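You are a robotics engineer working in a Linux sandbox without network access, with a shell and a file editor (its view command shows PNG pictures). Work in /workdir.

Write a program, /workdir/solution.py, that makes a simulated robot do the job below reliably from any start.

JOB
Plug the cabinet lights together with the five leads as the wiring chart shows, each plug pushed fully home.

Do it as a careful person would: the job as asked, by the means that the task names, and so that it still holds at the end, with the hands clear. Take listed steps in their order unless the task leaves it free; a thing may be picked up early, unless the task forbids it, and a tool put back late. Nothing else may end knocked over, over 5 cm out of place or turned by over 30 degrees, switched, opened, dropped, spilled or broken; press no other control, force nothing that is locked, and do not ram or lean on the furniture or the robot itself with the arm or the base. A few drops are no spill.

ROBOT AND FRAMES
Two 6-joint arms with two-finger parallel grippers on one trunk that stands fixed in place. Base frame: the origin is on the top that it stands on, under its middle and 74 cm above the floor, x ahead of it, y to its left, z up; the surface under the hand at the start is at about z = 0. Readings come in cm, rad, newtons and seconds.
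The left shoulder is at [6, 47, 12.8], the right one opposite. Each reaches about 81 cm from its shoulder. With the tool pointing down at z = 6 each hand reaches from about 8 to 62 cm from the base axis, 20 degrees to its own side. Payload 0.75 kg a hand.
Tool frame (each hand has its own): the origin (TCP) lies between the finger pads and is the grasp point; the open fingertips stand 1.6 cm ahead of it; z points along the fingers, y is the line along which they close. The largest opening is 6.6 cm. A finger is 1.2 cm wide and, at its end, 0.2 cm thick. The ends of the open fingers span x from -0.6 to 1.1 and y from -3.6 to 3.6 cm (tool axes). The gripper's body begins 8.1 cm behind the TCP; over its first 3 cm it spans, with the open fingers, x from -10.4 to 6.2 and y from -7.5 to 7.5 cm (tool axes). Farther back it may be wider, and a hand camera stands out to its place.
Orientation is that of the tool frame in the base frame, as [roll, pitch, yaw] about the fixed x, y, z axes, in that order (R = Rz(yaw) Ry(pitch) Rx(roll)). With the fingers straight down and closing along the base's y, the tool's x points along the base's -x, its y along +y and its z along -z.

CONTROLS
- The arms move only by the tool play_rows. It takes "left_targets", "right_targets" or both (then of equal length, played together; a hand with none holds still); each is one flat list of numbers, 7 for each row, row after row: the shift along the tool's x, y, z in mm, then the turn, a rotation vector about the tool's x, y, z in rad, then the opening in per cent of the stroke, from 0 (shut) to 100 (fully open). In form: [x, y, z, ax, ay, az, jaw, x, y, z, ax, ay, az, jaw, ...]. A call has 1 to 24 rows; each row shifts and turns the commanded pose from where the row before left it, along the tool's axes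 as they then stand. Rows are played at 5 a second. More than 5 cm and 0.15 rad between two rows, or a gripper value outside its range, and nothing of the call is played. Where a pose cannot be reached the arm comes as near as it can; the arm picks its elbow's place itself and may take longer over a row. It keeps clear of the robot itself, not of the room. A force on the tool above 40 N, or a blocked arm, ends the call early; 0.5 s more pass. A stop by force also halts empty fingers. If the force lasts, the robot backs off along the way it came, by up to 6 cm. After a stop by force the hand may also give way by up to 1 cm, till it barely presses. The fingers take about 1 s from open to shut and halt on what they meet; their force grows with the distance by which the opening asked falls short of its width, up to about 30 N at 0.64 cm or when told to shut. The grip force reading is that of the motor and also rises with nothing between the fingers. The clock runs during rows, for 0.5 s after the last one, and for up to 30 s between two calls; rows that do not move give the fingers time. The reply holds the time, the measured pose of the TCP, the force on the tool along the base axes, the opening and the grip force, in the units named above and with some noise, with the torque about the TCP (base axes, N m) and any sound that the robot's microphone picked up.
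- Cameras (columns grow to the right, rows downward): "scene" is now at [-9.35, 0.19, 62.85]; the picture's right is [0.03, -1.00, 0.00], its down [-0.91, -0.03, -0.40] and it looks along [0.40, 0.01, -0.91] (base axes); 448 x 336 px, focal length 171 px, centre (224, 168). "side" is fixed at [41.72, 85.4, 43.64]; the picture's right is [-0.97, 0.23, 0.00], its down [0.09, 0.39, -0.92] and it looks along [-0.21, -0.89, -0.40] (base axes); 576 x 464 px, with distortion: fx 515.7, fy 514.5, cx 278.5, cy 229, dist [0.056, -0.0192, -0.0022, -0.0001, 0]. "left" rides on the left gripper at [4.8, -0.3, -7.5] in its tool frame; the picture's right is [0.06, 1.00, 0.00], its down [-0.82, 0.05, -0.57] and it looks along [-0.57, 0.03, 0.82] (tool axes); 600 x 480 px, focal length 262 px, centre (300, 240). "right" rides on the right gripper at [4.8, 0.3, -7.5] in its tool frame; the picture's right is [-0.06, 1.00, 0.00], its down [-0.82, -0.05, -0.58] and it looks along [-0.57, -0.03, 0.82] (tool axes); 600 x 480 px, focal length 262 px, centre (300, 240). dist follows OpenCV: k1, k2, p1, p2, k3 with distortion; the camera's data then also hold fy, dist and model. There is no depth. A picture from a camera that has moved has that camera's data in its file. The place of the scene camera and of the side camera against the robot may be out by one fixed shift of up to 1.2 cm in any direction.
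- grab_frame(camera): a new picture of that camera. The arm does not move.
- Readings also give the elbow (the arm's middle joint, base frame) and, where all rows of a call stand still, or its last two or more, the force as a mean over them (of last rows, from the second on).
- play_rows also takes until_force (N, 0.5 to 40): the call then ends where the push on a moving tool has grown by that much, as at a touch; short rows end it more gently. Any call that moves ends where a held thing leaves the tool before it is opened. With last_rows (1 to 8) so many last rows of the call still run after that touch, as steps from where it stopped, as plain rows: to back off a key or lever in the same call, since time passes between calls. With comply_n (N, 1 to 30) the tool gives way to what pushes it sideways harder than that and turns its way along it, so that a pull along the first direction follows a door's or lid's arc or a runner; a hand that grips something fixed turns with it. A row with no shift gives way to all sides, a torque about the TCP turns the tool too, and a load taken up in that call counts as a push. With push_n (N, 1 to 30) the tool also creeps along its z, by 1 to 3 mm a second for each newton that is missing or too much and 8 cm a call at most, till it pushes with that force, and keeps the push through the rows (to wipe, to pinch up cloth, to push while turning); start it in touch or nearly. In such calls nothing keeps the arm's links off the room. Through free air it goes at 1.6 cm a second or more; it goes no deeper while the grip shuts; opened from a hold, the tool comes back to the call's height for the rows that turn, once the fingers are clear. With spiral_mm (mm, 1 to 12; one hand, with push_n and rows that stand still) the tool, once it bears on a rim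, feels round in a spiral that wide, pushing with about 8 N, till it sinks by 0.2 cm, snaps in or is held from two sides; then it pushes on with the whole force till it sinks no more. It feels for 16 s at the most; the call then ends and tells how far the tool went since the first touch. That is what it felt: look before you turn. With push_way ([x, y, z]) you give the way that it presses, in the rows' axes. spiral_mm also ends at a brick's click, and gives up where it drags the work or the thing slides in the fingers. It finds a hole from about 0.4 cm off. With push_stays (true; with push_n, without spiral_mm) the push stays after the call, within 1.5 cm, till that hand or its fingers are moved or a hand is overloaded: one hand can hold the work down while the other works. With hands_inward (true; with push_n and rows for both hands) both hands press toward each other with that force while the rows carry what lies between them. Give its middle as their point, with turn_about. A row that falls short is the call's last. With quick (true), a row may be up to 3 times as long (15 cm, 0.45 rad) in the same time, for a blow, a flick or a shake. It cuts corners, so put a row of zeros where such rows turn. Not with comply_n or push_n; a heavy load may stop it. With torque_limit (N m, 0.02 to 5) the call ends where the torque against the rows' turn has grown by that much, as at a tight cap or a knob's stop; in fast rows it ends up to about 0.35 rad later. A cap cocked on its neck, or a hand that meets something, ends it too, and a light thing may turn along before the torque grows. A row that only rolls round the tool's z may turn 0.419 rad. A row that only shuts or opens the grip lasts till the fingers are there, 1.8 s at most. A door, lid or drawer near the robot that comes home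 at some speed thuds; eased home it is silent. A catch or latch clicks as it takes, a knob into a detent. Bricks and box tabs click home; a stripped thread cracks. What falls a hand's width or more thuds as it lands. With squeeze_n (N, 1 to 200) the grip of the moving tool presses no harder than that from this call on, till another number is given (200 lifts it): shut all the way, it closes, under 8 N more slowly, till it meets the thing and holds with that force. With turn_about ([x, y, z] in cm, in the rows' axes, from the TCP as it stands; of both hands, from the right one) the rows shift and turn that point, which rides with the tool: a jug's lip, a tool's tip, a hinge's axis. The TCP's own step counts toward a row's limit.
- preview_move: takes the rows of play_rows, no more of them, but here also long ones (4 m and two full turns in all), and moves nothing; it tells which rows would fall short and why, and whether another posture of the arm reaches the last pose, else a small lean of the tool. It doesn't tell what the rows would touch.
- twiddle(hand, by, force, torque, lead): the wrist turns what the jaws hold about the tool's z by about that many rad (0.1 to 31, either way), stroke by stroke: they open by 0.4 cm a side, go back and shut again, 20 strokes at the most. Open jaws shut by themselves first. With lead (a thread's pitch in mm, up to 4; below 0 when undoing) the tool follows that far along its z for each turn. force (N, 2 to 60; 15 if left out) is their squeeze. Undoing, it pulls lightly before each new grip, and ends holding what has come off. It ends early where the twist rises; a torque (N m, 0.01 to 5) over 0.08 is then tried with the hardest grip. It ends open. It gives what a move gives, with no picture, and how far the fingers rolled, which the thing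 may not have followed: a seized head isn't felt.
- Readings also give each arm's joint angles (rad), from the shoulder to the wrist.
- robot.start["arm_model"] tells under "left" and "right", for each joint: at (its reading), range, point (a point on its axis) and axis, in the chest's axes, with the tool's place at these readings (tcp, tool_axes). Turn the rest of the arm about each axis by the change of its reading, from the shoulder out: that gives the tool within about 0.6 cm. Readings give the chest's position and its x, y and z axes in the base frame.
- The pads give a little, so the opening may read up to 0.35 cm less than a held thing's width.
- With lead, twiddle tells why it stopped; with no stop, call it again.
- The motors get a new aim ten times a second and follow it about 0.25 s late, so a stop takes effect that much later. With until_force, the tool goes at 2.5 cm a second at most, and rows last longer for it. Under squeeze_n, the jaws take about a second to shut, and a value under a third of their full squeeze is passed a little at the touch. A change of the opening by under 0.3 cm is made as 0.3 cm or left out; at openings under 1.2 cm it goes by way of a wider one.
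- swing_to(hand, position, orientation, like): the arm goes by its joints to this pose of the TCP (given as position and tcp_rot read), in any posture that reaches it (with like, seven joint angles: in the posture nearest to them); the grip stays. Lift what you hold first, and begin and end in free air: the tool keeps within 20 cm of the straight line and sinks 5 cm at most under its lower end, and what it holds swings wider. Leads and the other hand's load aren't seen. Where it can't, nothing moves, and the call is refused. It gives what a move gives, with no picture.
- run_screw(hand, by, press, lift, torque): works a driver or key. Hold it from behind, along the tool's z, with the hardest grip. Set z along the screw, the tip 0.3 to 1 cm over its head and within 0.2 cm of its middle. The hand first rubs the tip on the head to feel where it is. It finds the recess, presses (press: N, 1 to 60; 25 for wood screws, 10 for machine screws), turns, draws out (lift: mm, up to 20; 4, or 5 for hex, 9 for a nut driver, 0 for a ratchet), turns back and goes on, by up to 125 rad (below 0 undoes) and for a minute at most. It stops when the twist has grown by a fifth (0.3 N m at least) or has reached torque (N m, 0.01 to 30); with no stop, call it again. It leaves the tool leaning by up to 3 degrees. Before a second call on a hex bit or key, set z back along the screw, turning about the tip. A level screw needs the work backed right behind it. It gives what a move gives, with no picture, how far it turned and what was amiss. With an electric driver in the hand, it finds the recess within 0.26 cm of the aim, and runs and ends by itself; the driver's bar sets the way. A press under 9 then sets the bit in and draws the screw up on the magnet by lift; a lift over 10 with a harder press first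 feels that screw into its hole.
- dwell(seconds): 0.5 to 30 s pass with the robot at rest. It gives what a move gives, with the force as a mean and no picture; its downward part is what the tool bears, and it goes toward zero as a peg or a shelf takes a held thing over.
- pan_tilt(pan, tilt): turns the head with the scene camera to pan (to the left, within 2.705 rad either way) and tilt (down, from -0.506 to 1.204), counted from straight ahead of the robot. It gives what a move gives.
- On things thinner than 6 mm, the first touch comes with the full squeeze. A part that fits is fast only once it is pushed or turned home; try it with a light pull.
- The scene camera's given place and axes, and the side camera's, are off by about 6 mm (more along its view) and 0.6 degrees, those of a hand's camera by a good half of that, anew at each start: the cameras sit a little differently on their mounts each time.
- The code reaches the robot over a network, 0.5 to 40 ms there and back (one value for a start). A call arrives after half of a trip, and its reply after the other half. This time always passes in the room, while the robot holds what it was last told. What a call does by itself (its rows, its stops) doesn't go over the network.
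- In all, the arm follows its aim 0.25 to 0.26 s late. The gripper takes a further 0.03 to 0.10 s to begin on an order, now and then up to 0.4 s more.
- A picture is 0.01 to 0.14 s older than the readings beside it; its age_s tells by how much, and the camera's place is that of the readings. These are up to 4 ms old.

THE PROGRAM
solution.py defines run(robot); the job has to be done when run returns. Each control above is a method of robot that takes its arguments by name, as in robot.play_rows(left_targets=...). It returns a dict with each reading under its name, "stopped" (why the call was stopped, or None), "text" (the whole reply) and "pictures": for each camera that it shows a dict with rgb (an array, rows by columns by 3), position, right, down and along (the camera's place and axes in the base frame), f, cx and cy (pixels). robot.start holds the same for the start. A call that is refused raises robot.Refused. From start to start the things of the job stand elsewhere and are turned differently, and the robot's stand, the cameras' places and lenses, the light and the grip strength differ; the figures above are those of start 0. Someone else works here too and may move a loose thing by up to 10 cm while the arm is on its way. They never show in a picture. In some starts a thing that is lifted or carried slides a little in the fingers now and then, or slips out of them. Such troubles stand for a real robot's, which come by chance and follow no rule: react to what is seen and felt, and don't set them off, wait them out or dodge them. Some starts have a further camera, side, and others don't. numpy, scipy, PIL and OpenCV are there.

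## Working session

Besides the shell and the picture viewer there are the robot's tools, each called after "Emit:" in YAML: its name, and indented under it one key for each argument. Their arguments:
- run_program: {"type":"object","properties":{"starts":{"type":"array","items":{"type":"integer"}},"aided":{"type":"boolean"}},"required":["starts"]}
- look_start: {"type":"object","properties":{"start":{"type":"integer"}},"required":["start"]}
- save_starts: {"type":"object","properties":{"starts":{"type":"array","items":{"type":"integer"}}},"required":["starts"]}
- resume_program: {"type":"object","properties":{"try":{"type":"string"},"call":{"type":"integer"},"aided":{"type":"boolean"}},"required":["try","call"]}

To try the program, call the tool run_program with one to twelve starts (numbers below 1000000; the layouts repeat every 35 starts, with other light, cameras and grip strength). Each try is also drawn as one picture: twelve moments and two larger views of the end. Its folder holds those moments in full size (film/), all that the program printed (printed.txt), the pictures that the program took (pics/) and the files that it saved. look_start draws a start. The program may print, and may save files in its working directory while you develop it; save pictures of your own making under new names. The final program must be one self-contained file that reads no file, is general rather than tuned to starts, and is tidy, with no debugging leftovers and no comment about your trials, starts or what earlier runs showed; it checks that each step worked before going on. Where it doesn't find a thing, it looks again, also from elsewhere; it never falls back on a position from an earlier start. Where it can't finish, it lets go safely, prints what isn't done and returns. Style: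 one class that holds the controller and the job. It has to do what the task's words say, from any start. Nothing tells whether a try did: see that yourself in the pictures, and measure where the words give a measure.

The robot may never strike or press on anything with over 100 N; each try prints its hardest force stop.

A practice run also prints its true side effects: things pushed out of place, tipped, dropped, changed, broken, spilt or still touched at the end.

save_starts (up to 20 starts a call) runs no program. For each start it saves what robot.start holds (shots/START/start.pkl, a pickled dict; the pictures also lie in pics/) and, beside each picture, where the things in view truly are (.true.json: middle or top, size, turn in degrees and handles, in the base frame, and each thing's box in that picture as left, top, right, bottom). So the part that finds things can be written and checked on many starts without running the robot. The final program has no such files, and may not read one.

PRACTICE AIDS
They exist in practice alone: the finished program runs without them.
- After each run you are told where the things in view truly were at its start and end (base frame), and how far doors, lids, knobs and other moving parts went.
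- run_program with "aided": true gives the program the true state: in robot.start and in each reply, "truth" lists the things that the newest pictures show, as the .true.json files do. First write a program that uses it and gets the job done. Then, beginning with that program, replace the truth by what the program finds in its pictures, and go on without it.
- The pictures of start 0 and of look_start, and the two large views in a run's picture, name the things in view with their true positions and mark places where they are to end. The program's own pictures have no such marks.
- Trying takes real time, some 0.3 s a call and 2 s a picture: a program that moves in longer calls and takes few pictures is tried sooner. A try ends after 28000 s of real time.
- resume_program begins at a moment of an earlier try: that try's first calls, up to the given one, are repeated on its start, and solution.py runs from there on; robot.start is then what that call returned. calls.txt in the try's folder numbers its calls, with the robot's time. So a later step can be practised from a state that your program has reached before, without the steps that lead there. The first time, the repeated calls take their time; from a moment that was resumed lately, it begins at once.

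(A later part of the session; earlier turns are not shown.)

```bash
cd /workdir && cat src/10_head.py src/20_motion.py
```

```text
"""Plugs the cabinet lights together with the five leads, as the wiring chart shows."""
from collections import Counter
from contextlib import suppress
from itertools import combinations, product
from types import SimpleNamespace as Item

import cv2
import numpy as np
from scipy import ndimage
from scipy.optimize import least_squares
from scipy.spatial.transform import Rotation

HANDS = {"left": 1, "right": -1}
JOINTS = [0, 1, 3, 4, 5, 6]
STROKE = 6.6
FINGERTIP = 1.6
DOWN = np.diag([-1.0, 1.0, -1.0, 1.0])
MARGINS = np.array([0.05, 0.05, 0.51, 0.05, 0.03, 0.05])
# How far a joint's command may lead or trail it before friction lets it move (rad), and its stiffness (N m / rad).
SLACK = np.array([5, 10, 7, 2.3, 1.2, 5]) / 1000
DROOP = np.array([0, -16, -12, 0, 0, 0]) / 1000
STIFFNESS = np.array([79, 170, 183, 61, 160, 12])
# How far an arm may differ from its readings: six joint offsets and the sag of four joints (rad),
# a shift of its foot and of its tool (cm), and a turn of its tool (rad).
ERROR_SIZES = np.array([0.05] * 6 + [0.015] * 4 + [0.3] * 3 + [0.2] * 3 + [0.01] * 3)
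COLOURS = ("white", "yellow", "red")
# The sockets along the rail (cm, to the left), and the pairs of them that the chart joins.
SOCKETS = {"driver OUT": 22.5, "sensor IN": 17, "sensor OUT": 13, "splitter IN": 8, "splitter A": 4,
           "splitter B": 0, "splitter C": -4, "light A": -11, "light B": -19, "light C": -27}
CHART = [("white", "splitter A", "light A"), ("white", "splitter B", "light B"), ("white", "splitter C", "light C"),
         ("yellow", "sensor OUT", "splitter IN"), ("red", "driver OUT", "sensor IN")]
SOCKET_HEIGHT = 3.45
# A plug along its own axis, from the middle of its body (cm), and the cords' lengths between the boots.
BOOT, BODY, PIN, HALF = -2.4, 1.2, 2.2, 0.6
CORDS = {"white": 36.4, "yellow": 21.7, "red": 21.7}
STEP = 0.4
# Ways to lean the hand on a plug (roll, pitch, yaw), with what each costs, and the jaw's opening round a plug.
LEANS = [(0, (0, 0, 0)), (1, (0, 0, 0.2)), (1, (0, 0, -0.2)), (2, (0, -0.25, 0)), (4, (0.2, 0, 0)), (4, (-0.2, 0, 0))]
STEEP_LEANS = [(6, (0.45, 0, 0)), (6, (-0.45, 0, 0)), (6, (0, 0.4, 0)), (6, (0, -0.5, 0))]
OPENING = 2.2
PLUG_WIDTHS, CORD_WIDTHS = (0.9, 1.14), (0.15, 0.5)
CARRY_HEIGHT = 8.5
# A pin's way into its socket: depths (cm), each with the share of the sideways error that is put right on the way there.
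RUN_UP = [(-1.0, 1.0), (-0.6, 0.7), (-0.3, 0.6), (0, 0.6), (0.3, 0.5)]
PUSH_STEP, FULL_PUSH = 2.5, 28
# Where to aim after a miss (cm, sideways and up), and how to turn a plug that sticks in its socket (rad).
RETRIES = [(0, 0.18), (0, -0.18), (0.18, 0), (-0.18, 0), (0, 0.35), (0, -0.35), (0.3, 0), (-0.3, 0)]
WIGGLES = (0.06, -0.06, 0)
# What it costs to lay a lead down elsewhere, to unplug it, and to let a cord hang over a loose plug.
SHIFT_COST, UNPLUG_COST, COVER_COST, HOPELESS = 9, 16, 8, 60
# Where the far end of a hoisted lead may land, how far it hangs behind the hand, and how a held plug may be laid down.
LANDINGS = np.array(list(product(range(12, 27, 2), range(-38, 39, 2))), float)
HANG = 6
RESTS = np.array([(*place, yaw) for place in LANDINGS[::2] for yaw in np.arange(16) * np.pi / 8])
SURE = 6
MOVES = 45
# The robot's own parts that stand on the table: place, radius and height.
POSTS = [((0, 0), 4.8, 3), ((6, 47), 10.3, 3), ((6, -47), 10.3, 3), ((-1, 0), 5.5, 70), ((6, 47), 8, 20), ((6, -47), 8, 20)]
# Where the left hand looks from (x, y, z, roll, pitch, yaw in degrees); the right hand mirrors them.
SURVEY = [(32, 9, 20, 0, 0, 0), (22, 9, 20, 0, 0, 0), (17, 9, 20, 0, 15, 0),
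          (17, 29, 20, 0, 15, 0), (22, 31, 20, 0, 0, 0), (32, 31, 20, 0, 0, 0)]
CLOSE_SCAN = [(28, 24, 11, 0, -30, 0), (28, 12, 11, 0, -30, 0), (28, -1, 11, -10, -30, 0), (25, 3, 9, 0, 0, 80),
              (25, 8, 9, 0, 0, -70), (25, 14, 9, 0, 0, 0), (25, 24, 9, 0, 0, 70)]
# The table seen from above, in cells: GRID[row, column] is the place (x, y) of a cell.
CELL = 0.1
GRID = np.stack(np.meshgrid(np.arange(-8, 48, CELL), np.arange(-60, 60, CELL), indexing="ij"), -1)
LEVELS = np.arange(0.25, 6.5, 0.3)


class CabinetWiring:
    def __init__(self, robot):
        self.robot = robot
        self.state = robot.start
        self.arms = {hand: self.new_arm(hand) for hand in HANDS}
        self.stencils = self.plug_stencils()
        self.parts = self.plug_parts()
        self.rail, self.plugged, self.leads, self.known = None, set(), [], []
        self.floor, self.plugging, self.unsure, self.snaps, self.setbacks = None, {}, set(), 0, []
        self.misses, self.failures, self.shifted = Counter(), Counter(), Counter()
    # ------------------------------------------------------------------ geometry

    @staticmethod
    def frame(position=(0, 0, 0), turn=None):
        pose = np.eye(4)
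        pose[:3, 3] = position
        if turn is not None:
            turn = np.asarray(turn, float)
            pose[:3, :3] = Rotation.from_rotvec(turn).as_matrix() if turn.ndim == 1 else turn
        return pose

    @staticmethod
    def apply(pose, points):
        return np.asarray(points, float) @ pose[:3, :3].T + pose[:3, 3]

    @staticmethod
    def turn_between(a, b):
        return Rotation.from_matrix(b[:3, :3] @ a[:3, :3].T).as_rotvec()

    @staticmethod
    def way(yaw):
        return np.stack([np.cos(yaw), np.sin(yaw)], -1)

    @staticmethod
    def wrap(angle):
        return (angle + np.pi) % (2 * np.pi) - np.pi

    @staticmethod
    def heading(pose):
        return np.arctan2(pose[1, 0], pose[0, 0])

    def posed(self, stance):
        """The pose for a stance, which is x, y, z, roll, pitch and yaw."""
        return self.frame(stance[:3], Rotation.from_euler("xyz", stance[3:6]).as_matrix())

    @staticmethod
    def stance(pose):
        return np.r_[pose[:3, 3], Rotation.from_matrix(pose[:3, :3]).as_euler("xyz")]

    def tool_pose(self, x, y, z, roll=0.0, pitch=0.0, yaw=0.0):
        """The tool pointing down with its camera facing along yaw, then pitched and rolled."""
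        return self.posed([x, y, z, roll, pitch, yaw]) @ DOWN

    # ------------------------------------------------------------------ the arms

    def new_arm(self, hand):
        start = self.robot.start
        model = start["arm_model"][hand]
        chest = self.frame(start["chest position"], np.array(start["chest axes"]).T)
        axes = np.array(model["axis"])[JOINTS] @ chest[:3, :3].T
        tool = Rotation.from_matrix(np.array(model["tool_axes"]).T).as_matrix()
        mount = np.linalg.inv(self.read_pose(hand)) @ self.given_pose(start["pictures"][hand])
        return Item(axes=axes / np.linalg.norm(axes, axis=1)[:, None],
                    points=self.apply(chest, np.array(model["point"])[JOINTS]),
                    at=np.array(model["at"])[JOINTS], limits=np.array(model["range"])[JOINTS],
                    tool=chest @ self.frame(model["tcp"], tool), errors=np.zeros(len(ERROR_SIZES)),
                    given_mount=mount, mount=mount.copy(), command=None, bias=np.zeros(6), jaw=STROKE, free=None, wood=None)

    def chain(self, hand, q):
        """The tool's pose and the joints' axes and places at the joint angles q."""
        arm = self.arms[hand]
        turns = Rotation.from_rotvec(arm.axes * (q - arm.at)[:, None]).as_matrix()
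        pose, axes, points = np.eye(4), np.empty((6, 3)), np.empty((6, 3))
        for j, turn in enumerate(turns):
            axes[j] = pose[:3, :3] @ arm.axes[j]
            points[j] = pose[:3, :3] @ arm.points[j] + pose[:3, 3]
            pose[:3, 3] += pose[:3, :3] @ (arm.points[j] - turn @ arm.points[j])
            pose[:3, :3] = pose[:3, :3] @ turn
        return pose @ arm.tool, axes, points

    def levers(self, hand, q):
        """How the arm's weight bears on each joint, as a share of a long lever."""
        pose, axes, points = self.chain(hand, q)
        arms = 0.6 * points[4] + 0.4 * pose[:3, 3] - points
        return (arms[:, 0] * axes[:, 1] - arms[:, 1] * axes[:, 0]) / 40

    def true_pose(self, hand, q, levers=None):
        """Where the tool truly is when the joints read q."""
        errors = self.arms[hand].errors
        levers = self.levers(hand, q) if levers is None else levers
        pose = self.chain(hand, q + errors[:6] + np.r_[0, errors[6:10], 0] * levers)[0]
        pose[:3, 3] += errors[10:13]
        return pose @ self.frame(errors[13:16], errors[16:19])

    def jacobian(self, hand, q, point):
        _, axes, points = self.chain(hand, q)
        return np.r_[np.cross(axes, point - points).T, axes.T]

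    def solve(self, hand, goal, q, truly=True):
        """The joint angles near q at which the tool has that pose, truly or by its readings; None if there are none."""
        q, scale = np.array(q, float), np.repeat([1, 20], 3)
        for _ in range(30):
            pose = self.true_pose(hand, q) if truly else self.chain(hand, q)[0]
            error = scale * np.r_[goal[:3, 3] - pose[:3, 3], self.turn_between(pose, goal)]
            if np.abs(error).max() < 2e-3:
                return q
            jacobian = scale[:, None] * self.jacobian(hand, q, pose[:3, 3])
            step = np.linalg.solve(jacobian.T @ jacobian + 0.05 * np.eye(6), jacobian.T @ error)
            q += step * min(1.0, 0.4 / np.abs(step).max())
        return None

    def bearing(self, hand, place):
        shoulder = self.arms[hand].points[0]
        return np.arctan2(place[1] - shoulder[1], place[0] - shoulder[0])

    def posture(self, hand, goal):
        """The joint angles for a pose that points roughly down, or None if it is out of reach."""
        arm, bearing = self.arms[hand], self.bearing(hand, goal[:3, 3])
        if np.linalg.norm(goal[:3, 3] - 18 * goal[:3, 2] - arm.points[1]) > 68:
            return None
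        roll = self.wrap(bearing - self.heading(goal @ DOWN))
        q = self.solve(hand, goal, [-HANDS[hand] * bearing, 0.3, 1.4, 0, 1.4, -HANDS[hand] * roll])
        if q is None or np.any(q < arm.limits[:, 0] + MARGINS) or np.any(q > arm.limits[:, 1] - MARGINS):
            return None
        return q

    def read_pose(self, hand):
        turn = Rotation.from_euler("xyz", self.state[hand + "_tcp_rot"]).as_matrix()
        return self.frame(self.state[hand + "_position"], turn)

    def joints(self, hand):
        """The joint angles, refined by the finer readings of the tool's pose."""
        coarse = np.array(self.state[hand + "_joint angles"])[JOINTS]
        fine = self.solve(hand, self.read_pose(hand), coarse, truly=False)
        return coarse if fine is None else fine

    def tool(self, hand):
        return self.true_pose(hand, self.joints(hand))

    def anchor(self, hand):
        """Makes the commanded pose known by naming it outright."""
        self.arms[hand].command = self.command(hand, self.joints(hand), 0)
        stance = self.stance(self.chain(hand, self.arms[hand].command)[0]).tolist()
        with suppress(self.robot.Refused):
            self.state = self.robot.swing_to(hand=hand, position=stance[:3], orientation=stance[3:],
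                                             like=list(self.state[hand + "_joint angles"]))

    def play(self, hand, commands, hold=0):
        """Plays commanded joint angles as rows of the allowed size. Tells whether all were played."""
        arm = self.arms[hand]
        jaw = float(np.clip(100 * arm.jaw / STROKE, 0, 100))
        rows = []
        for command in commands:
            step = np.linalg.inv(self.chain(hand, arm.command)[0]) @ self.chain(hand, command)[0]
            turn = Rotation.from_matrix(step[:3, :3]).as_rotvec()
            count = int(max(np.linalg.norm(step[:3, 3]) / 4.5, np.linalg.norm(turn) / 0.145)) + 1
            for k in range(count):
                shift = Rotation.from_rotvec(-turn * k / count).apply(step[:3, 3]) * 10 / count
                rows.append([*shift, *(turn / count), jaw])
            arm.command = command
        rows += [[0, 0, 0, 0, 0, 0, jaw]] * hold
        for first in range(0, len(rows), 24):
            targets = [float(value) for row in rows[first:first + 24] for value in row]
            self.state = self.robot.play_rows(**{hand + "_targets": targets})
            self.snaps += "snap" in self.state["text"]
            if self.state["stopped"]:
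                arm.command = self.joints(hand)
                return False
            if "out of reach" in self.state["text"]:
                self.anchor(hand)
                return False
        return True

    def set_jaw(self, hand, width):
        self.arms[hand].jaw = width
        self.play(hand, [], hold=2)
        return self.state[hand + "_width"]

    def command(self, hand, q, ways):
        """What to command so that the joints, moving these ways (-1 to 1), come to rest at q."""
        return q + DROOP * self.levers(hand, q) + self.arms[hand].bias + SLACK * ways

    def drive(self, hand, postures, hold=1):
        """Takes the joints through these postures, and learns a little of how they stand to their command."""
        last = before = self.joints(hand)
        commands = []
        for q in postures:
            ways = np.clip((q - last) / 0.001, -1, 1)
            commands.append(self.command(hand, q, ways))
            last = q
        if not self.play(hand, commands, hold):
            return False
        moved = (np.abs(ways) == 1) & (np.abs(last - before) > 0.02)
        self.arms[hand].bias += 0.25 * moved * np.clip(last - self.joints(hand), -0.006, 0.006)
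        return True

    def edge_on(self, hand, goal, force=np.zeros(3)):
        """Adds to the command what the joints lack for a pose close by, and what they give under a further push."""
        q = self.joints(hand)
        wanted = self.solve(hand, goal, q)
        give = self.jacobian(hand, q, self.apply(goal, [0, 0, FINGERTIP]))[:3].T @ force / 100 / STIFFNESS
        return wanted is not None and self.play(hand, [self.arms[hand].command + wanted - q + give])

    def relax(self, hand):
        """Takes the strain off the arm."""
        self.play(hand, [self.command(hand, self.joints(hand), 0)], hold=1)

    def tilted(self, hand, pose, sign=1):
        """A pose with the lean away from the shoulder that the tool needs high up, or with that lean taken off."""
        out, height = pose[:2, 3] - self.arms[hand].points[0][:2], pose[2, 3]
        tilt = np.clip(max((np.linalg.norm([*out, height + 5]) - 53) / 20, (height - 34) / 24), 0, 1.1)
        turn = sign * tilt * np.clip((height - 12) / 8, 0, 1) * np.r_[out[1], -out[0], 0] / np.linalg.norm(out)
        return self.frame(pose[:3, 3], Rotation.from_rotvec(turn).as_matrix() @ pose[:3, :3])

    def route(self, hand, start, goal, step):
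        """The postures along a straight way between two poses, the wrist turning within its range."""
        a, b = self.stance(start @ DOWN), self.stance(goal @ DOWN)
        for stance in (a, b):
            stance[5] = self.wrap(stance[5] - self.bearing(hand, stance))
        count = int(max(np.linalg.norm(b[:3] - a[:3]) / step, np.abs(b[3:] - a[3:]).max() / min(0.13, 0.1 * step))) + 1
        postures = []
        for stance in np.linspace(a, b, count + 1)[1:]:
            stance[5] += self.bearing(hand, stance)
            postures.append(self.posture(hand, self.tilted(hand, self.tool_pose(*stance))))
        return [q for q in postures if q is not None] if postures[-1] is not None else []

    def glide(self, hand, *goals, step=3.0, rows=99):
        """Moves along straight lines through these poses, and stops if the tool is held back after so many rows.

        Tells whether the tool got to the last pose."""
        postures = []
        for start, goal in zip((self.tilted(hand, self.tool(hand), -1), *goals), goals):
            route = self.route(hand, start, goal, step)
            if not route:
                return False
            postures += route
        for first in range(0, len(postures), rows):
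            stretch = postures[first:first + rows]
            if not self.drive(hand, stretch, hold=first + rows >= len(postures)):
                return False
            if np.linalg.norm((self.tool(hand) - self.true_pose(hand, stretch[-1]))[:3, 3]) > 1.5:
                return False
        return True
```

```bash
cd /workdir && cat src/30_calib.py src/35_maps.py src/40_rail.py
```

```text
    # ------------------------------------------------------------------ pictures and self-calibration

    def given_pose(self, picture):
        axes = np.array([picture["right"], picture["down"], picture["along"]], float).T
        return self.frame(picture["position"], Rotation.from_matrix(axes).as_matrix())

    def new_view(self, hand, picture):
        read = self.given_pose(picture) @ np.linalg.inv(self.arms[hand].given_mount)
        q = self.solve(hand, read, self.joints(hand), truly=False)
        q = self.joints(hand) if q is None else q
        view = Item(hand=hand, q=q, levers=self.levers(hand, q), rgb=np.asarray(picture["rgb"], np.uint8),
                    f=picture["f"], centre=np.array([picture["cx"], picture["cy"]]) - 0.5,
                    width=self.state[hand + "_width"])
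        self.place(view)
        return view

    def place(self, view):
        view.tool = self.true_pose(view.hand, view.q, view.levers)
        view.camera = view.tool @ self.arms[view.hand].mount

    def look(self, hand):
        return self.new_view(hand, self.robot.grab_frame(camera=hand)["pictures"][hand])

    @staticmethod
    def project(view, points):
        local = (np.asarray(points, float) - view.camera[:3, 3]) @ view.camera[:3, :3]
        return view.centre + view.f * local[..., :2] / np.maximum(local[..., 2:], 0.1)

    @staticmethod
    def sight(view, pixels):
        """The lines of sight through pixels, in the camera's axes."""
        flat = (np.asarray(pixels, float) - view.centre) / view.f
        return np.concatenate([flat, np.ones(flat.shape[:-1] + (1,))], -1)

    def on_level(self, view, pixels, height):
        rays = self.sight(view, pixels) @ view.camera[:3, :3].T
        return view.camera[:3, 3] + rays * (height - view.camera[2, 3]) / np.minimum(rays[..., 2:], -1e-3)

    def find_fingers(self, hand, views):
        """Finds what the open fingers hide, and from their tips how the camera sits on the hand."""
        arm, view = self.arms[hand], views[0]
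        steady = np.percentile([v.rgb.mean(2) for v in views], 75, axis=0).astype(np.float32)
        on_tool = Item(camera=arm.given_mount, f=view.f, centre=view.centre)
        matrix, sums, levels = np.zeros((3, 3)), np.zeros(3), []
        for side in (-1, 1):
            corners = np.array([[x, side * view.width / 2, FINGERTIP] for x in (0.74, -0.26)])
            u, v = self.project(on_tool, corners).mean(0).astype(int) - 45
            patch = cv2.resize(steady[v:v + 90, u:u + 90], None, fx=4, fy=4)
            levels.append(cv2.threshold(patch.astype(np.uint8), 0, 255, cv2.THRESH_OTSU)[0])
            outlines = cv2.findContours(np.uint8(patch < levels[-1]), cv2.RETR_EXTERNAL, cv2.CHAIN_APPROX_NONE)[0]
            outline = (max(outlines, key=cv2.contourArea)[:, 0] + 0.5) / 4 - 0.5 + [u, v]
            for corner, way in zip(corners, ([-0.5 * side, -1], [-side, 0.1])):
                ray = arm.given_mount[:3, :3] @ self.sight(view, outline[np.argmax(outline @ way)])
                across = np.eye(3) - np.outer(ray, ray) / (ray @ ray)
                matrix += across
                sums += across @ corner
        place = np.linalg.solve(matrix, sums)
        if np.linalg.norm(place - arm.given_mount[:3, 3]) < 1.2:
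            arm.mount[:3, 3] = place
        dark = np.uint8(steady < np.mean(levels))
        labels = cv2.connectedComponents(cv2.morphologyEx(dark, cv2.MORPH_OPEN, np.ones((5, 5))))[1]
        hidden = np.zeros_like(dark)
        for half in np.array_split(np.arange(dark.shape[1]), 2):
            rows, columns = np.nonzero((labels[:, half] > 0) & (np.arange(len(dark)) > 160)[:, None])
            finger = labels[rows, half[columns]]
            mine = finger == np.bincount(finger).argmax()
            cv2.fillConvexPoly(hidden, cv2.convexHull(np.c_[half[columns[mine]], rows[mine]].astype(np.int32)), 1)
        arm.free = cv2.dilate(hidden, np.ones((7, 7))) == 0

    def shared_marks(self, views):
        """Marks that two views share: the views' numbers and the two lines of sight to each."""
        sift, matcher, marks = cv2.SIFT_create(contrastThreshold=0.02), cv2.BFMatcher(), []
        for view in views:
            grey = cv2.GaussianBlur(np.log(view.rgb.mean(2) + 15), (0, 0), 0.6)
            detail = grey - cv2.GaussianBlur(grey, (0, 0), 12)
            stretched = np.uint8(128 + 120 * np.tanh(detail / 0.3))
            points, looks = sift.detectAndCompute(stretched, np.uint8(ndimage.minimum_filter(self.arms[view.hand].free, 9)))
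            marks.append((np.array([p.pt for p in points]).reshape(-1, 2) - 0.25, looks))
        pairs, sights = [], []
        for i, j in combinations(range(len(views)), 2):
            gap = np.linalg.norm(views[i].camera[:3, 3] - views[j].camera[:3, 3])
            if not 3 < gap < 28 or min(len(marks[i][0]), len(marks[j][0])) < 10:
                continue
            found = [(a.queryIdx, a.trainIdx) for a, b in matcher.knnMatch(marks[i][1], marks[j][1], k=2)
                     if a.distance < 0.75 * b.distance]
            found = np.array(found, int).reshape(-1, 2)
            both = np.stack([self.sight(views[k], marks[k][0][f]) for k, f in zip((i, j), found.T)], 1)
            points, miss, _ = self.meet(np.array([[views[i].camera, views[j].camera]]), both)
            both = both[(np.abs(miss) < 0.15) & (points[:, 2] > -8)]
            if len(both) < 10:
                continue
            agree = cv2.findEssentialMat(both[:, 0, :2], both[:, 1, :2], np.eye(3), cv2.RANSAC, 0.999, 0.004)[1]
            if agree is not None and agree.sum() >= 10:
                sights.append(both[agree.ravel() > 0])
                pairs += [(i, j)] * len(sights[-1])
        return np.array(pairs), np.concatenate(sights)

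    @staticmethod
    def meet(cameras, sights):
        """Where pairs of sight lines meet, the angle by which they miss, and the height that a radian makes."""
        rays = (cameras[..., :3, :3] @ sights[..., None])[..., 0]
        rays /= np.linalg.norm(rays, axis=2, keepdims=True)
        base, normal = cameras[:, 1, :3, 3] - cameras[:, 0, :3, 3], np.cross(rays[:, 0], rays[:, 1])
        spread = np.maximum(np.linalg.norm(normal, axis=1), 1e-4)
        depths = np.sum(np.cross(base[:, None], rays[:, ::-1]) * normal[:, None], axis=2) / spread[:, None] ** 2
        points = np.mean(cameras[..., :3, 3] + rays * depths[..., None], axis=1)
        leverage = np.linalg.norm(np.cross(base[:, None], rays), axis=(1, 2))
        miss = np.sum(base * normal, axis=1) / leverage
        return points, miss, np.linalg.norm(depths * rays[:, ::-1, 2], axis=1) / spread

    def shared_grain(self, views):
        """Like shared_marks, for spots of the bare table, followed between the views as seen from above."""
        flats = []
        for view in views:
            grey = self.flatten(view, np.log(view.rgb.mean(2, dtype=np.float32) + 15), 0)
            detail = cv2.GaussianBlur(grey, (0, 0), 1) - cv2.GaussianBlur(grey, (0, 0), 6)
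            bare = (self.tints(view).max(2) < 0.45) & self.arms[view.hand].free & (view.rgb.max(2) > 50)
            bare = (self.flatten(view, np.float32(bare), 0) > 0.99) & (self.coarseness(view) < 0.16)
            flats.append((np.uint8(np.clip(128 + 900 * detail, 0, 255)), ndimage.minimum_filter(bare & (GRID[..., 0] < 28), 25)))
        pairs, sights = [], []
        for i, j in combinations(range(len(views)), 2):
            common = flats[i][1] & flats[j][1]
            if common.sum() < 1000 or np.linalg.norm(views[i].camera[:3, 3] - views[j].camera[:3, 3]) < 4:
                continue
            spots = cv2.goodFeaturesToTrack(flats[i][0], 40, 0.05, 12, mask=np.uint8(common), blockSize=9)
            if spots is None:
                continue
            moved = cv2.calcOpticalFlowPyrLK(flats[i][0], flats[j][0], spots, None, winSize=(19, 19), maxLevel=1)[0]
            for a, b in zip(spots[:, 0], moved[:, 0]):
                if np.linalg.norm(a - b) > 10:
                    continue
                patches = [cv2.getRectSubPix(flats[k][0], (19, 19), tuple(map(float, at))) for k, at in ((i, a), (j, b))]
                if cv2.matchTemplate(*patches, cv2.TM_CCOEFF_NORMED)[0, 0] > 0.8:
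                    pairs.append((i, j))
                    sights.append([self.sight(views[k], self.project(views[k], [*self.from_cells(at), 0]))
                                   for k, at in ((i, a), (j, b))])
        return np.array(pairs, int).reshape(-1, 2), np.array(sights).reshape(-1, 2, 3)

    def fit_errors(self, views, pairs, sights, level, tolerances):
        """Fits the arms' errors so that sight lines meet, those marked as level on the table."""
        def misfits(scaled):
            for arm, errors in zip(self.arms.values(), scaled.reshape(2, -1)):
                arm.errors = errors * ERROR_SIZES
            for view in views:
                self.place(view)
            points, miss, per_radian = self.meet(np.array([view.camera for view in views])[pairs], sights)
            return views[0].f * np.c_[miss, points[:, 2] / per_radian], points

        scaled = np.concatenate([arm.errors / ERROR_SIZES for arm in self.arms.values()])
        for tolerance in tolerances:
            misfit, points = misfits(scaled)
            weights = tolerance / (tolerance ** 2 + misfit ** 2)
            weights[:, 1] *= level & (points[:, 0] < 30) & (np.abs(points[:, 2]) < 3)
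            slopes = np.array([((misfits(scaled + step)[0] - misfit) * weights).ravel() / 1e-4
                               for step in 1e-4 * np.eye(len(scaled))])
            scaled -= np.linalg.solve(slopes @ slopes.T + 4 * np.eye(len(scaled)),
                                      slopes @ (misfit * weights).ravel() + 4 * scaled)
        return np.median(np.abs(misfits(scaled)[0][:, 0]))

    def calibrate(self, views):
        """Learns from the views how the arms differ from their readings. Gives the misfit in pixels."""
        for hand in HANDS:
            own = [view for view in views if view.hand == hand]
            self.find_fingers(hand, own)
            self.find_wood(hand, own)
        pairs, sights = self.shared_marks(views)
        self.fit_errors(views, pairs, sights, np.ones(len(pairs), bool), (20, 10, 5, 3, 2, 1.5, 1, 0.7))
        more_pairs, more_sights = self.shared_grain(views)
        level = np.arange(len(pairs) + len(more_pairs)) >= (len(pairs) if len(more_pairs) > 50 else 0)
        return self.fit_errors(views, np.r_[pairs, more_pairs], np.r_[sights, more_sights], level, (2, 1, 0.7, 0.5, 0.5))
    # ------------------------------------------------------------------ colours and the view from above

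    @staticmethod
    def hues(rgb):
        """Green and blue against red, which shadows leave nearly unchanged."""
        logs = np.log(cv2.GaussianBlur(rgb.astype(np.float32), (0, 0), 0.6) + 4)
        return logs[..., 1:] - logs[..., :1]

    def find_wood(self, hand, views):
        samples = []
        for view in views:
            ground = self.on_level(view, np.indices(view.rgb.shape[1::-1]).T, 0)
            table = (np.abs(ground[..., 0] - 17) < 11) & (np.abs(ground[..., 1]) < 35) & self.arms[hand].free
            samples.append(np.c_[self.hues(view.rgb)[table], view.rgb.max(2)[table]][::20])
        self.arms[hand].wood = np.median(np.concatenate(samples), axis=0)

    def tints(self, view):
        """How far each pixel has each lead's colour rather than the table's, from 0 to 1."""
        wood = np.float32(self.arms[view.hand].wood)
        green, blue = np.moveaxis(self.hues(view.rgb) - wood[:2], -1, 0)
        lit = np.clip((view.rgb.max(2) / wood[2] - 0.3) / 0.12, 0, 1)
        red = np.clip((-green - 0.1) / 0.5, 0, 1)
        yellow = np.clip((green - blue - 0.15) / 0.6, 0, 1) * (1 - red)
        white = np.clip((blue - 0.05) / 0.26, 0, 1)
        return np.stack([white * lit, yellow, red], -1)

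    @staticmethod
    def from_cells(cells):
        """The places of cells that are given as (column, row)."""
        return GRID[0, 0] + CELL * np.asarray(cells)[..., ::-1]

    @staticmethod
    def sample(chart, places):
        """The values of a chart of the table at places (x, y)."""
        cells = (np.asarray(places)[..., :2] - GRID[0, 0]) / CELL
        return ndimage.map_coordinates(chart, cells.reshape(-1, 2).T, order=1).reshape(cells.shape[:-1])

    def flatten(self, view, image, height):
        """An image that goes with the view, as seen from above if all of it lay at that height."""
        cells = np.array([[0, CELL, GRID[0, 0, 0]], [CELL, 0, GRID[0, 0, 1]], [0, 0, height]])
        cells[:, 2] -= view.camera[:3, 3]
        lens = np.array([[view.f, 0, view.centre[0]], [0, view.f, view.centre[1]], [0, 0, 1]])
        return cv2.warpPerspective(image, lens @ view.camera[:3, :3].T @ cells, GRID.shape[1::-1],
                                   flags=cv2.INTER_LINEAR | cv2.WARP_INVERSE_MAP)

    @staticmethod
    def coarseness(view):
        """About how much of the table a pixel covers at each cell; large behind the camera."""
        place, along = view.camera[:3, 3].astype(np.float32), view.camera[:3, 2].astype(np.float32)
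        x, y = np.float32(GRID[:, :1, 0]) - place[0], np.float32(GRID[:1, :, 1]) - place[1]
        depth = x * along[0] + y * along[1] - place[2] * along[2]
        return np.where(depth > 1, (x * x + y * y + place[2] ** 2) / place[2] / view.f, np.float32(9))

    def on_rail(self, view):
        """The pixels of a view that the rail and the plugs in it take up."""
        blocks = [((-0.35, 7), (y, y + 8), (-3.5, 1.9)) for y in range(-32, 32, 8)]
        blocks += [((BOOT - BODY, 0), (SOCKETS[name] - 0.7, SOCKETS[name] + 0.7), (-0.7, 0.7)) for name in self.plugged]
        hidden = np.zeros(view.rgb.shape[:2], np.uint8)
        for block in blocks:
            corners = self.apply(self.rail, list(product(*block)))
            if np.min((corners - view.camera[:3, 3]) @ view.camera[:3, 2]) > 1:
                cv2.fillConvexPoly(hidden, cv2.convexHull(np.int32(np.rint(self.project(view, corners)))), 1)
        return hidden > 0

    def carve(self, views):
        """How far the views agree on each lead's colour, from 0 to 255, by colour, level, row and column."""
        images, floor, unseen = [], 0.1, 1e-5
        for view in views:
            shown = np.pad(self.arms[view.hand].free & ~self.on_rail(view), 1)
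            inside = np.minimum(cv2.distanceTransform(np.uint8(shown), cv2.DIST_L2, 3)[1:-1, 1:-1] / 6, 1)
            rays = self.sight(view, np.indices(view.rgb.shape[1::-1]).T) @ view.camera[:3, :3].T
            weight = np.float32(inside * np.maximum(-rays[..., 2] / np.linalg.norm(rays, axis=2) - 0.45, 0)) ** 2
            # Where another lead shows, this one may lie beneath it.
            tints = np.minimum(self.tints(view) @ np.float32(0.6 * np.eye(3) + 0.4), 1)
            images.append(np.dstack([np.log(floor + (1 - floor) * tints), np.ones_like(weight)]) * weight[..., None])
        x, y = np.moveaxis((GRID - self.rail[:2, 3]) @ self.rail[:2, :2], -1, 0)
        free = (GRID[..., 0] < 43) & (np.abs(GRID[..., 1]) < 54.5) & ((x < 0) | (np.abs(y) > 31))
        for centre, radius, _ in POSTS[:3]:
            free &= np.linalg.norm(GRID - centre, axis=2) > radius
        space = np.empty((3, len(LEVELS), *free.shape), np.uint8)
        for k, height in enumerate(LEVELS):
            total = np.moveaxis(sum(self.flatten(view, image, height) for view, image in zip(views, images)), -1, 0)
            shares = (np.exp((total[:3] - 0.7 * unseen) / (total[3] + unseen)) - floor) / (1 - floor)
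            space[:, k] = np.clip(255 * shares, 0, 255) * free
        return space

    @staticmethod
    def probe(space, points):
        """The values of one colour's space at points, from 0 to 1."""
        cells = np.rint((points - [*GRID[0, 0], LEVELS[0]]) / [CELL, CELL, LEVELS[1] - LEVELS[0]]).astype(int)
        return np.float32(space.take(np.ravel_multi_index(cells.T[[2, 0, 1]], space.shape, mode="clip"))) / 255
    # ------------------------------------------------------------------ the rail and its sockets

    def patch(self, view, image, origin, across, down, half, step):
        """The image on a square piece of a plane, and the coordinates of its pixels in that plane."""
        flat = np.stack(np.meshgrid(*[np.arange(-half, half + step / 2, step)] * 2), -1)
        pixels = np.float32(self.project(view, origin + flat[..., :1] * across + flat[..., 1:] * down))
        return cv2.remap(image, pixels, None, cv2.INTER_LINEAR), flat

    def socket(self, name):
        """A socket's mouth; its x axis points into the hole."""
        return self.rail @ self.frame([0, SOCKETS[name], 0])

    def see_hole(self, view, mouth, reach=0.6, free=None):
        """The middle of the dark hole near a socket's mouth as this view shows it, or None."""
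        step, axes = 0.04, (mouth[:3, 3], mouth[:3, 1], mouth[:3, 2], reach + 0.6)
        grey, flat = self.patch(view, view.rgb.mean(2, dtype=np.float32) + 5, *axes, step)
        shown = self.patch(view, np.float32(self.arms[view.hand].free if free is None else free), *axes, step)[0] > 0.99
        radius = np.linalg.norm(np.indices((29, 29)) - 14, axis=0) * step
        disc, ring = np.float32(radius < 0.27), np.float32((radius > 0.42) & (radius < 0.57))
        logs = np.log(np.maximum(grey, 5))
        contrast = cv2.filter2D(logs, -1, ring / ring.sum() - disc / disc.sum())
        contrast[(np.abs(flat).max(2) > reach) | (cv2.filter2D(np.float32(~shown), -1, disc + ring) > 0.5)] = 0
        best = np.unravel_index(contrast.argmax(), contrast.shape)
        if contrast[best] < 0.3:
            return None
        distance = np.linalg.norm(flat - flat[best], axis=2)
        around = np.median(grey[(distance > 0.42) & (distance < 0.57)])
        dark = np.clip((0.85 * around - grey) / (0.3 * around), 0, 1) * (distance < 0.55)
        if not 0.2 < dark.sum() * step ** 2 < 0.65:
            return None
        return self.apply(mouth, [0, *np.tensordot(dark, flat) / dark.sum()])

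    def find_rail(self, views):
        """Finds the row of ten holes: first by a vote of all views, then by a fit to each hole seen."""
        votes, counts = np.zeros(GRID.shape[:2], np.float32), np.full(GRID.shape[:2], 0.5, np.float32)
        for view in views:
            grey = self.flatten(view, view.rgb.mean(2, dtype=np.float32) + 5, SOCKET_HEIGHT)
            dark = 1 - (grey + 1) / (cv2.morphologyEx(grey, cv2.MORPH_CLOSE, np.ones((1, 11))) + 1)
            shown = self.flatten(view, np.float32(self.arms[view.hand].free), SOCKET_HEIGHT) > 0.99
            shown &= GRID[..., 0] - view.camera[0, 3] > 0.3 * view.camera[2, 3]
            shown = ndimage.minimum_filter(shown & (self.coarseness(view) < 0.2), (1, 11))
            votes += np.minimum(dark, 0.5) * shown
            counts += shown
        votes = cv2.GaussianBlur(votes / counts, (0, 0), 1.5)
        along, best = np.array(list(SOCKETS.values())), 0
        for yaw in np.arange(-0.25, 0.25, 0.008):
            total = sum(np.roll(votes, np.rint([y * np.sin(yaw) / CELL, -y * np.cos(yaw) / CELL]).astype(int), (0, 1))
                        for y in along) * (GRID[..., 0] > 24)
            if total.max() > best:
                best, place = total.max(), np.r_[GRID.reshape(-1, 2)[total.argmax()], SOCKET_HEIGHT, yaw]
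        for _ in range(2):
            self.rail = self.frame(place[:3], [0, 0, place[3]])
            seen = []
            for view in views:
                for name in SOCKETS:
                    ray = np.linalg.inv(self.socket(name))[:3] @ view.camera[:, 3]
                    if np.linalg.norm(ray) < min(28, -ray[0] / 0.35):
                        hole = self.see_hole(view, self.socket(name))
                        if hole is not None:
                            seen.append((view, name, self.project(view, hole)))
            if len({name for _, name, _ in seen}) < 8:
                return False

            def misfits(place):
                self.rail = self.frame(place[:3], [0, 0, place[3]])
                return np.concatenate([self.project(view, self.socket(name)[:3, 3]) - pixel for view, name, pixel in seen])

            place = least_squares(misfits, place, loss="soft_l1").x
        self.seen = seen
        return np.median(np.abs(misfits(place))) < 1.5
```

```bash
cd /workdir && cat src/50_leads.py src/55_plug.py
```

```text
    # ------------------------------------------------------------------ finding the leads

    def plug_stencils(self):
        """For each direction of the pin, weights that add up to 1 on a lone plug seen from above."""
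        cells = (np.moveaxis(np.indices((73, 73)), 0, -1) - 36) * CELL
        stencils = []
        for yaw in np.arange(72) * np.pi / 36:
            x, y = cells @ self.way(yaw), np.abs(cells @ self.way(yaw + np.pi / 2))
            parts = [(-1.1, 1.1, 0, 0.3, 0.2), (-1.1, 1.1, 0.3, 0.55, 0.5), (-2.3, -1.4, 0, 0.3, 0.2), (-3.2, -2.4, 0, 0.15, 0.1),
                     (-1.1, 1.1, 0.8, 1.15, -0.35), (-2.8, -1.7, 0.5, 0.9, -0.15), (1.6, 2.6, 0.3, 0.7, -0.3), (2.5, 3.3, 0, 0.4, -0.2)]
            masks = [(x >= x0) & (x <= x1) & (y >= y0) & (y <= y1) for x0, x1, y0, y1, _ in parts]
            stencils.append((yaw, np.float32(sum(mask * part[4] / mask.sum() for mask, part in zip(masks, parts)))))
        return stencils

    def same_plug(self, a, b):
        apart = np.linalg.norm(a.at - b.at)
        return apart < 1.1 or apart < 2.2 and abs((a.at - b.at) @ self.way(b.yaw + np.pi / 2)) < 0.7

    def plug_shapes(self, layer):
        """The score, place and heading of what looks like a plug in a layer seen from above, both ways round."""
        blur, padded = cv2.GaussianBlur(layer, (0, 0), 3.5), np.pad(layer, 50)
        for row, column in np.argwhere((blur > 0.55) & (blur == ndimage.maximum_filter(blur, 11))):
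            piece = padded[row + 4:row + 97, column + 4:column + 97]
            scores = np.array([cv2.matchTemplate(piece, stencil, cv2.TM_CCORR) for _, stencil in self.stencils])
            first = np.unravel_index(scores.argmax(), scores.shape)[0]
            for turn in (0, 36):
                turns = (first + turn + np.arange(-3, 4)) % 72
                k, i, j = np.unravel_index(scores[turns].argmax(), scores[turns].shape)
                yield scores[turns[k], i, j], self.from_cells([column + j - 10, row + i - 10]), self.stencils[turns[k]][0]

    @staticmethod
    def new_end(at, height, yaw, score, socket=None):
        """An end of a lead; its score is 0 if the plug isn't seen. It is looked for again within its spread."""
        return Item(at=at, height=height, yaw=yaw, score=score, socket=socket, spread=1.2)

    def seated_end(self, name):
        return self.new_end(self.seated(name)[:2, 3], self.rail[2, 3], self.heading(self.rail), 1, name)

    def plug_candidates(self, space):
        """What looks like a plug in a colour's space; a doubtful one comes both ways round."""
        found, plugs = [], []
        for first in range(0, 12, 3):
            height = LEVELS[first + 1]
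            for score, at, yaw in self.plug_shapes(np.float32(space[first:first + 4].max(0)) / 255):
                found.append(self.new_end(at, height, yaw, score - 0.06 * (height - HALF)))
        for plug in sorted(found, key=lambda plug: -plug.score):
            near = [other for other in plugs if self.same_plug(plug, other)]
            if plug.score > 0.4 and all(np.cos(plug.yaw - other.yaw) < 0 and plug.score > other.score - 0.2 for other in near):
                plugs.append(plug)
        return plugs[:12]

    def boot(self, plug):
        """Where the cord leaves a plug."""
        return np.r_[plug.at + BOOT * self.way(plug.yaw), plug.height]

    @staticmethod
    def varied(costs, states):
        """Picks cheap states of a search (x, y, z, yaw, slope), but not too many from one spot."""
        order = np.argsort(costs)
        cells = np.rint(states[order] / [0.25, 0.25, 0.4, 0.2, 0.3]) @ [1e9, 1e6, 1e4, 20, 1]
        order = order[np.sort(np.unique(cells, return_index=True)[1])]
        spots = np.rint(states[order, :2] / 1.5) @ [1e3, 1]
        grouped = np.argsort(spots, kind="stable")
        ranks = np.arange(len(order)) - np.searchsorted(spots[grouped], spots[grouped])
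        return order[grouped][np.argsort(costs[order][grouped] + 0.04 * ranks)[:500]]

    def trace(self, space, length, start, ends):
        """Follows a cord from a plug. For each end, and for none, gives the cost and the course of the best way."""
        bends = np.array(list(product((-0.4, -0.2, -0.08, 0, 0.08, 0.2, 0.4), (-0.2, 0, 0.2))))
        aside = np.array(list(product((-0.2, 0, 0.2), (-0.3, 0, 0.3) if start.socket else (-0.3, 0, 0.4, 0.8, 1.3))))
        places = self.boot(start) + np.c_[aside[:, :1] * self.way(start.yaw + np.pi / 2), aside[:, 1]]
        angles, costs = np.tile([start.yaw + np.pi, 0], (len(places), 1)), np.abs(aside).sum(1)
        history, best = [(places, None)], {}
        for count in range(1, int((length + 3) / STEP)):
            parents, bend = np.repeat(np.arange(len(places)), len(bends)), np.tile(bends, (len(places), 1))
            slopes = np.clip(angles[parents, 1] + bend[:, 1], -1.2, 1.2)
            yaws = angles[parents, 0] + bend[:, 0] / np.cos(slopes)
            places = places[parents] + STEP * np.c_[self.way(yaws) * np.cos(slopes)[:, None], np.sin(slopes)]
            slopes[places[:, 2] < LEVELS[0]] = 0
            places[:, 2] = np.maximum(places[:, 2], LEVELS[0])
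            costs = costs[parents] + STEP * (1 - self.probe(space, places) + 0.01 * places[:, 2]) + 2 * np.sum(bend ** 2, axis=1)
            keep = self.varied(costs, np.c_[places, yaws, slopes])
            places, angles, costs = places[keep], np.c_[yaws[keep], slopes[keep]], costs[keep]
            history.append((places, parents[keep]))
            short = length - count * STEP
            totals = {None: costs} if 0 <= short - 1 < STEP else {}
            for k, end in enumerate(ends if short < 4 else []):
                off = (places - self.boot(end)) / [0.4, 0.4, 0.8]
                totals[k] = costs + np.sum(off ** 2, axis=1) + 3 * (1 - np.cos(angles[:, 0] - end.yaw)) + short ** 2 + 0.15 * short
            for key, total in totals.items():
                if total.min() < best.get(key, [np.inf])[0]:
                    best[key] = (total.min(), count, total.argmin())
        courses = {}
        for key, (cost, count, index) in best.items():
            course = []
            for places, parents in history[count:0:-1]:
                course.append(places[index])
                index = parents[index]
            courses[key] = (cost, np.array(course[::-1]))
        return courses

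    def seated(self, name):
        """The pose of a plug that is home in this socket."""
        return self.socket(name) @ self.frame([-BODY, 0, 0])

    def is_empty(self, views, name, colour):
        """Whether the views show that no plug of this colour stands in the socket."""
        top = self.apply(self.seated(name), list(product(np.linspace(-1, 1, 6), (-0.3, 0, 0.3), (HALF,))))
        shares = []
        for view in views:
            pixels = self.project(view, top).T[::-1]
            if np.linalg.norm(view.camera[:3, 3] - top[0]) < 38 and ndimage.map_coordinates(self.arms[view.hand].free, pixels, order=0).all():
                shares.append(ndimage.map_coordinates(self.tints(view)[..., COLOURS.index(colour)], pixels, order=1).mean())
        return len(shares) > 1 and np.percentile(shares, 75) < 0.62

    @staticmethod
    def finished(ends):
        return any({end.socket for end in ends} == set(names) for _, *names in CHART)

    def recalled(self, ends):
        """How much it speaks for two ends being one lead's that they were so before."""
        if self.finished(ends):
            return 1.5 * SURE
        return SURE * any(all(np.linalg.norm(new.at - old.at) < old.spread for new, old in zip(ends, olds))
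                          for pair in self.known for olds in (pair, pair[::-1]))

    def pairings(self, space, length, ends):
        """The ways to make a lead of one or two of these ends: their costs, the ends' numbers and the cord's course."""
        traces = [self.trace(space, length, end, ends) for end in ends]
        flaws = [30 * max(0.8 - end.score, 0) for end in ends]
        for i, trace in enumerate(traces):
            yield trace[None][0] + 25 + flaws[i], (i,), trace[None][1]
            for j in range(i + 1, len(ends)):
                ways = [trace[j], (traces[j][i][0], traces[j][i][1][::-1])]
                if np.linalg.norm(self.boot(ends[i]) - self.boot(ends[j])) < length + 1:
                    ways.append((trace[None][0] + 18, trace[None][1]))
                cost, course = min(ways, key=lambda way: way[0])
                yield cost + flaws[i] + flaws[j] - self.recalled([ends[i], ends[j]]), (i, j), course

    def find_leads(self, space, colour, plugs):
        """The leads of a colour, each with its ends, its cord's course and the margin by which that pairing is the best."""
        jobs = [names for shade, *names in CHART if shade == colour]
        ends = [self.seated_end(name) for names in jobs for name in names if name in self.plugged]
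        seated = set(range(len(ends)))
        ends += plugs if len(ends) < 2 * len(jobs) else []
        same = [next(i for i, other in enumerate(ends) if self.same_plug(end, other)) for end in ends]
        choices = sorted(self.pairings(space, CORDS[colour], ends), key=lambda choice: choice[0])
        choices = [choice for k, choice in enumerate(choices) if k < 26 or len(choice[1]) == 1 and choice[1][0] in seated]
        options = []
        for count in range(len(jobs) + 1):
            for chosen in combinations(choices, count):
                used = [same[i] for _, pair, _ in chosen for i in pair]
                if len(set(used)) == len(used) and set(used) >= seated:
                    options.append((sum(cost for cost, _, _ in chosen) + 45 * (len(jobs) - count), chosen))
        least, best = min(options, key=lambda option: option[0], default=(0, []))
        leads = []
        for cost, pair, course in best:
            rivals = [total for total, chosen in options if {same[i] for i in pair} not in [{same[i] for i in other} for _, other, _ in chosen]]
            step = course[-1] - course[-4]
            hidden = self.new_end(course[-1, :2], course[-1, 2], np.arctan2(step[1], step[0]), 0)
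            leads.append(Item(colour=colour, ends=[*(ends[i] for i in pair), hidden][:2], course=course, doubt=cost,
                              space=space, margin=min(rivals, default=np.inf) - least))
        return leads
    # ------------------------------------------------------------------ a plug's exact pose

    def plug_parts(self):
        """The corners of a plug's body, boot, pin and the start of its cord."""
        ring = self.way(np.arange(12) * np.pi / 6)
        square = np.array([(y * a, z * b) for a, b in ((HALF, 0.5), (0.5, HALF)) for y in (-1, 1) for z in (-1, 1)])
        sections = [((-BODY, square), (BODY, square)), ((-BODY, 0.42 * ring), (BOOT, 0.28 * ring)),
                    ((BODY, 0.33 * ring), (PIN, 0.33 * ring)), ((BOOT + 0.1, 0.3 * ring), (BOOT - 1, 0.4 * ring))]
        return [np.array([(x, *point) for x, section in part for point in section]) for part in sections]

    def outline(self, view, pose, colour):
        """Points on the outline of a plug's body and boot, and the outward normals there.

        A white plug's sides take on the table's hue, so only its top counts."""
        parts = [self.parts[0][self.parts[0][:, 2] > (0 if colour == "white" else -1)], *self.parts[1:]]
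        flats = [np.float32(self.project(view, self.apply(pose, part))) for part in parts]
        hulls = [cv2.convexHull(flat, returnPoints=False).ravel() for flat in flats]
        points, normals = [], []
        for k in (0, 1):
            for a, b in zip(hulls[k], np.roll(hulls[k], -1)):
                edge = flats[k][b] - flats[k][a]
                count = int(np.linalg.norm(edge) / np.linalg.norm(np.ptp(flats[0], axis=0)) * 18)
                for share in (np.arange(count) + 0.5) / max(count, 1):
                    pixel = tuple(map(float, flats[k][a] + share * edge))
                    if all(cv2.pointPolygonTest(flats[n][hulls[n]], pixel, True) < -1 for n in range(4) if n != k):
                        points.append(parts[k][a] + share * (parts[k][b] - parts[k][a]))
                        normals.append([edge[1], -edge[0]] / np.linalg.norm(edge))
        return np.array(points).reshape(-1, 3), np.array(normals).reshape(-1, 2)

    def fit_plug(self, views, colour, stance, spreads):
        """Fits the plug's outline to its colour in the views. Gives its stance and the share of the outline seen."""
        images = [self.tints(view)[..., COLOURS.index(colour)] for view in views]
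        first = stance = np.array(stance, float)
        for reach in (0.5, 0.4, 0.3, 0.2, 0.15, 0.15):
            marks, count = [], 0
            for view, image in zip(views, images):
                points, normals = self.outline(view, self.posed(stance), colour)
                pixels = self.project(view, self.apply(self.posed(stance), points))
                steps = np.arange(-20, 21) * 0.5
                lines = np.moveaxis((pixels[:, None] + normals[:, None] * steps[:, None])[..., ::-1], -1, 0)
                values = ndimage.map_coordinates(image, lines, order=1)
                shown = ndimage.map_coordinates(self.arms[view.hand].free, lines, order=0)[:, 16:25].all(1)
                falls = np.maximum(values[:, :-4] - values[:, 4:], 0)
                window = reach * view.f / np.linalg.norm(stance[:3] - view.camera[:3, 3])
                best = np.argmax(falls * np.exp(-0.5 * (steps[2:-2] / window) ** 2), axis=1)
                near = falls ** 2 * (np.abs(np.arange(falls.shape[1]) - best[:, None]) <= 3) + 1e-9
                good = shown & (falls[np.arange(len(best)), best] > 0.2)
                edges = np.sum(pixels * normals, axis=1) + near @ steps[2:-2] / near.sum(1)
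                marks.append((view, points[good], normals[good], edges[good]))
                count += shown.sum()

            def misfits(values):
                pose = self.posed(values)
                return np.concatenate([np.sum(self.project(view, self.apply(pose, points)) * normals, axis=1) - edges - values[6]
                                       for view, points, normals, edges in marks])

            def costs(values):
                misfit = misfits(values)
                return np.r_[np.sign(misfit) * np.sqrt(np.log1p((misfit / (5 * reach)) ** 2)) * 5 * reach,
                             (values[:6] - first) / spreads, values[6] / 0.5]

            values = least_squares(costs, np.r_[stance, 0], method="lm").x
            stance = values[:6]
        return stance, np.sum(np.abs(misfits(values)) < 1.2) / max(count, 1)

    def inspect(self, views, plug, colour):
        """The stance of a plug that was seen from afar, by close views; None if it isn't there."""
        near = [other for other in self.plug_candidates(self.carve(views)[COLOURS.index(colour)])
                if np.linalg.norm(other.at - plug.at) < 2]
        seen = max(near, key=lambda other: other.score + 0.05 * np.cos(other.yaw - plug.yaw), default=plug)
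        if np.cos(seen.yaw - plug.yaw) < 0.7:
            return None
        fits = []
        for height in (HALF, 1.0, 1.5, 2.3, 3.2):
            if abs(height - seen.height) < 1.2 and all(share < 0.8 for _, share in fits):
                fits.append(self.fit_plug(views, colour, [*seen.at, height, 0, 0, seen.yaw], [1, 1, 0.3, 0.1, 0.15, 0.3]))
        stance, share = max(fits, key=lambda fit: fit[1])
        self.fit = (stance.copy(), share, seen, near)  # dev
        if share < 0.45 or np.linalg.norm(stance[:2] - plug.at) > 2.5:
            return None
        if stance[2] < HALF + 0.3 and abs(stance[4]) < 0.08:
            stance[2], stance[4] = HALF + 0.3 * (stance[2] - HALF), 0
        return stance
```

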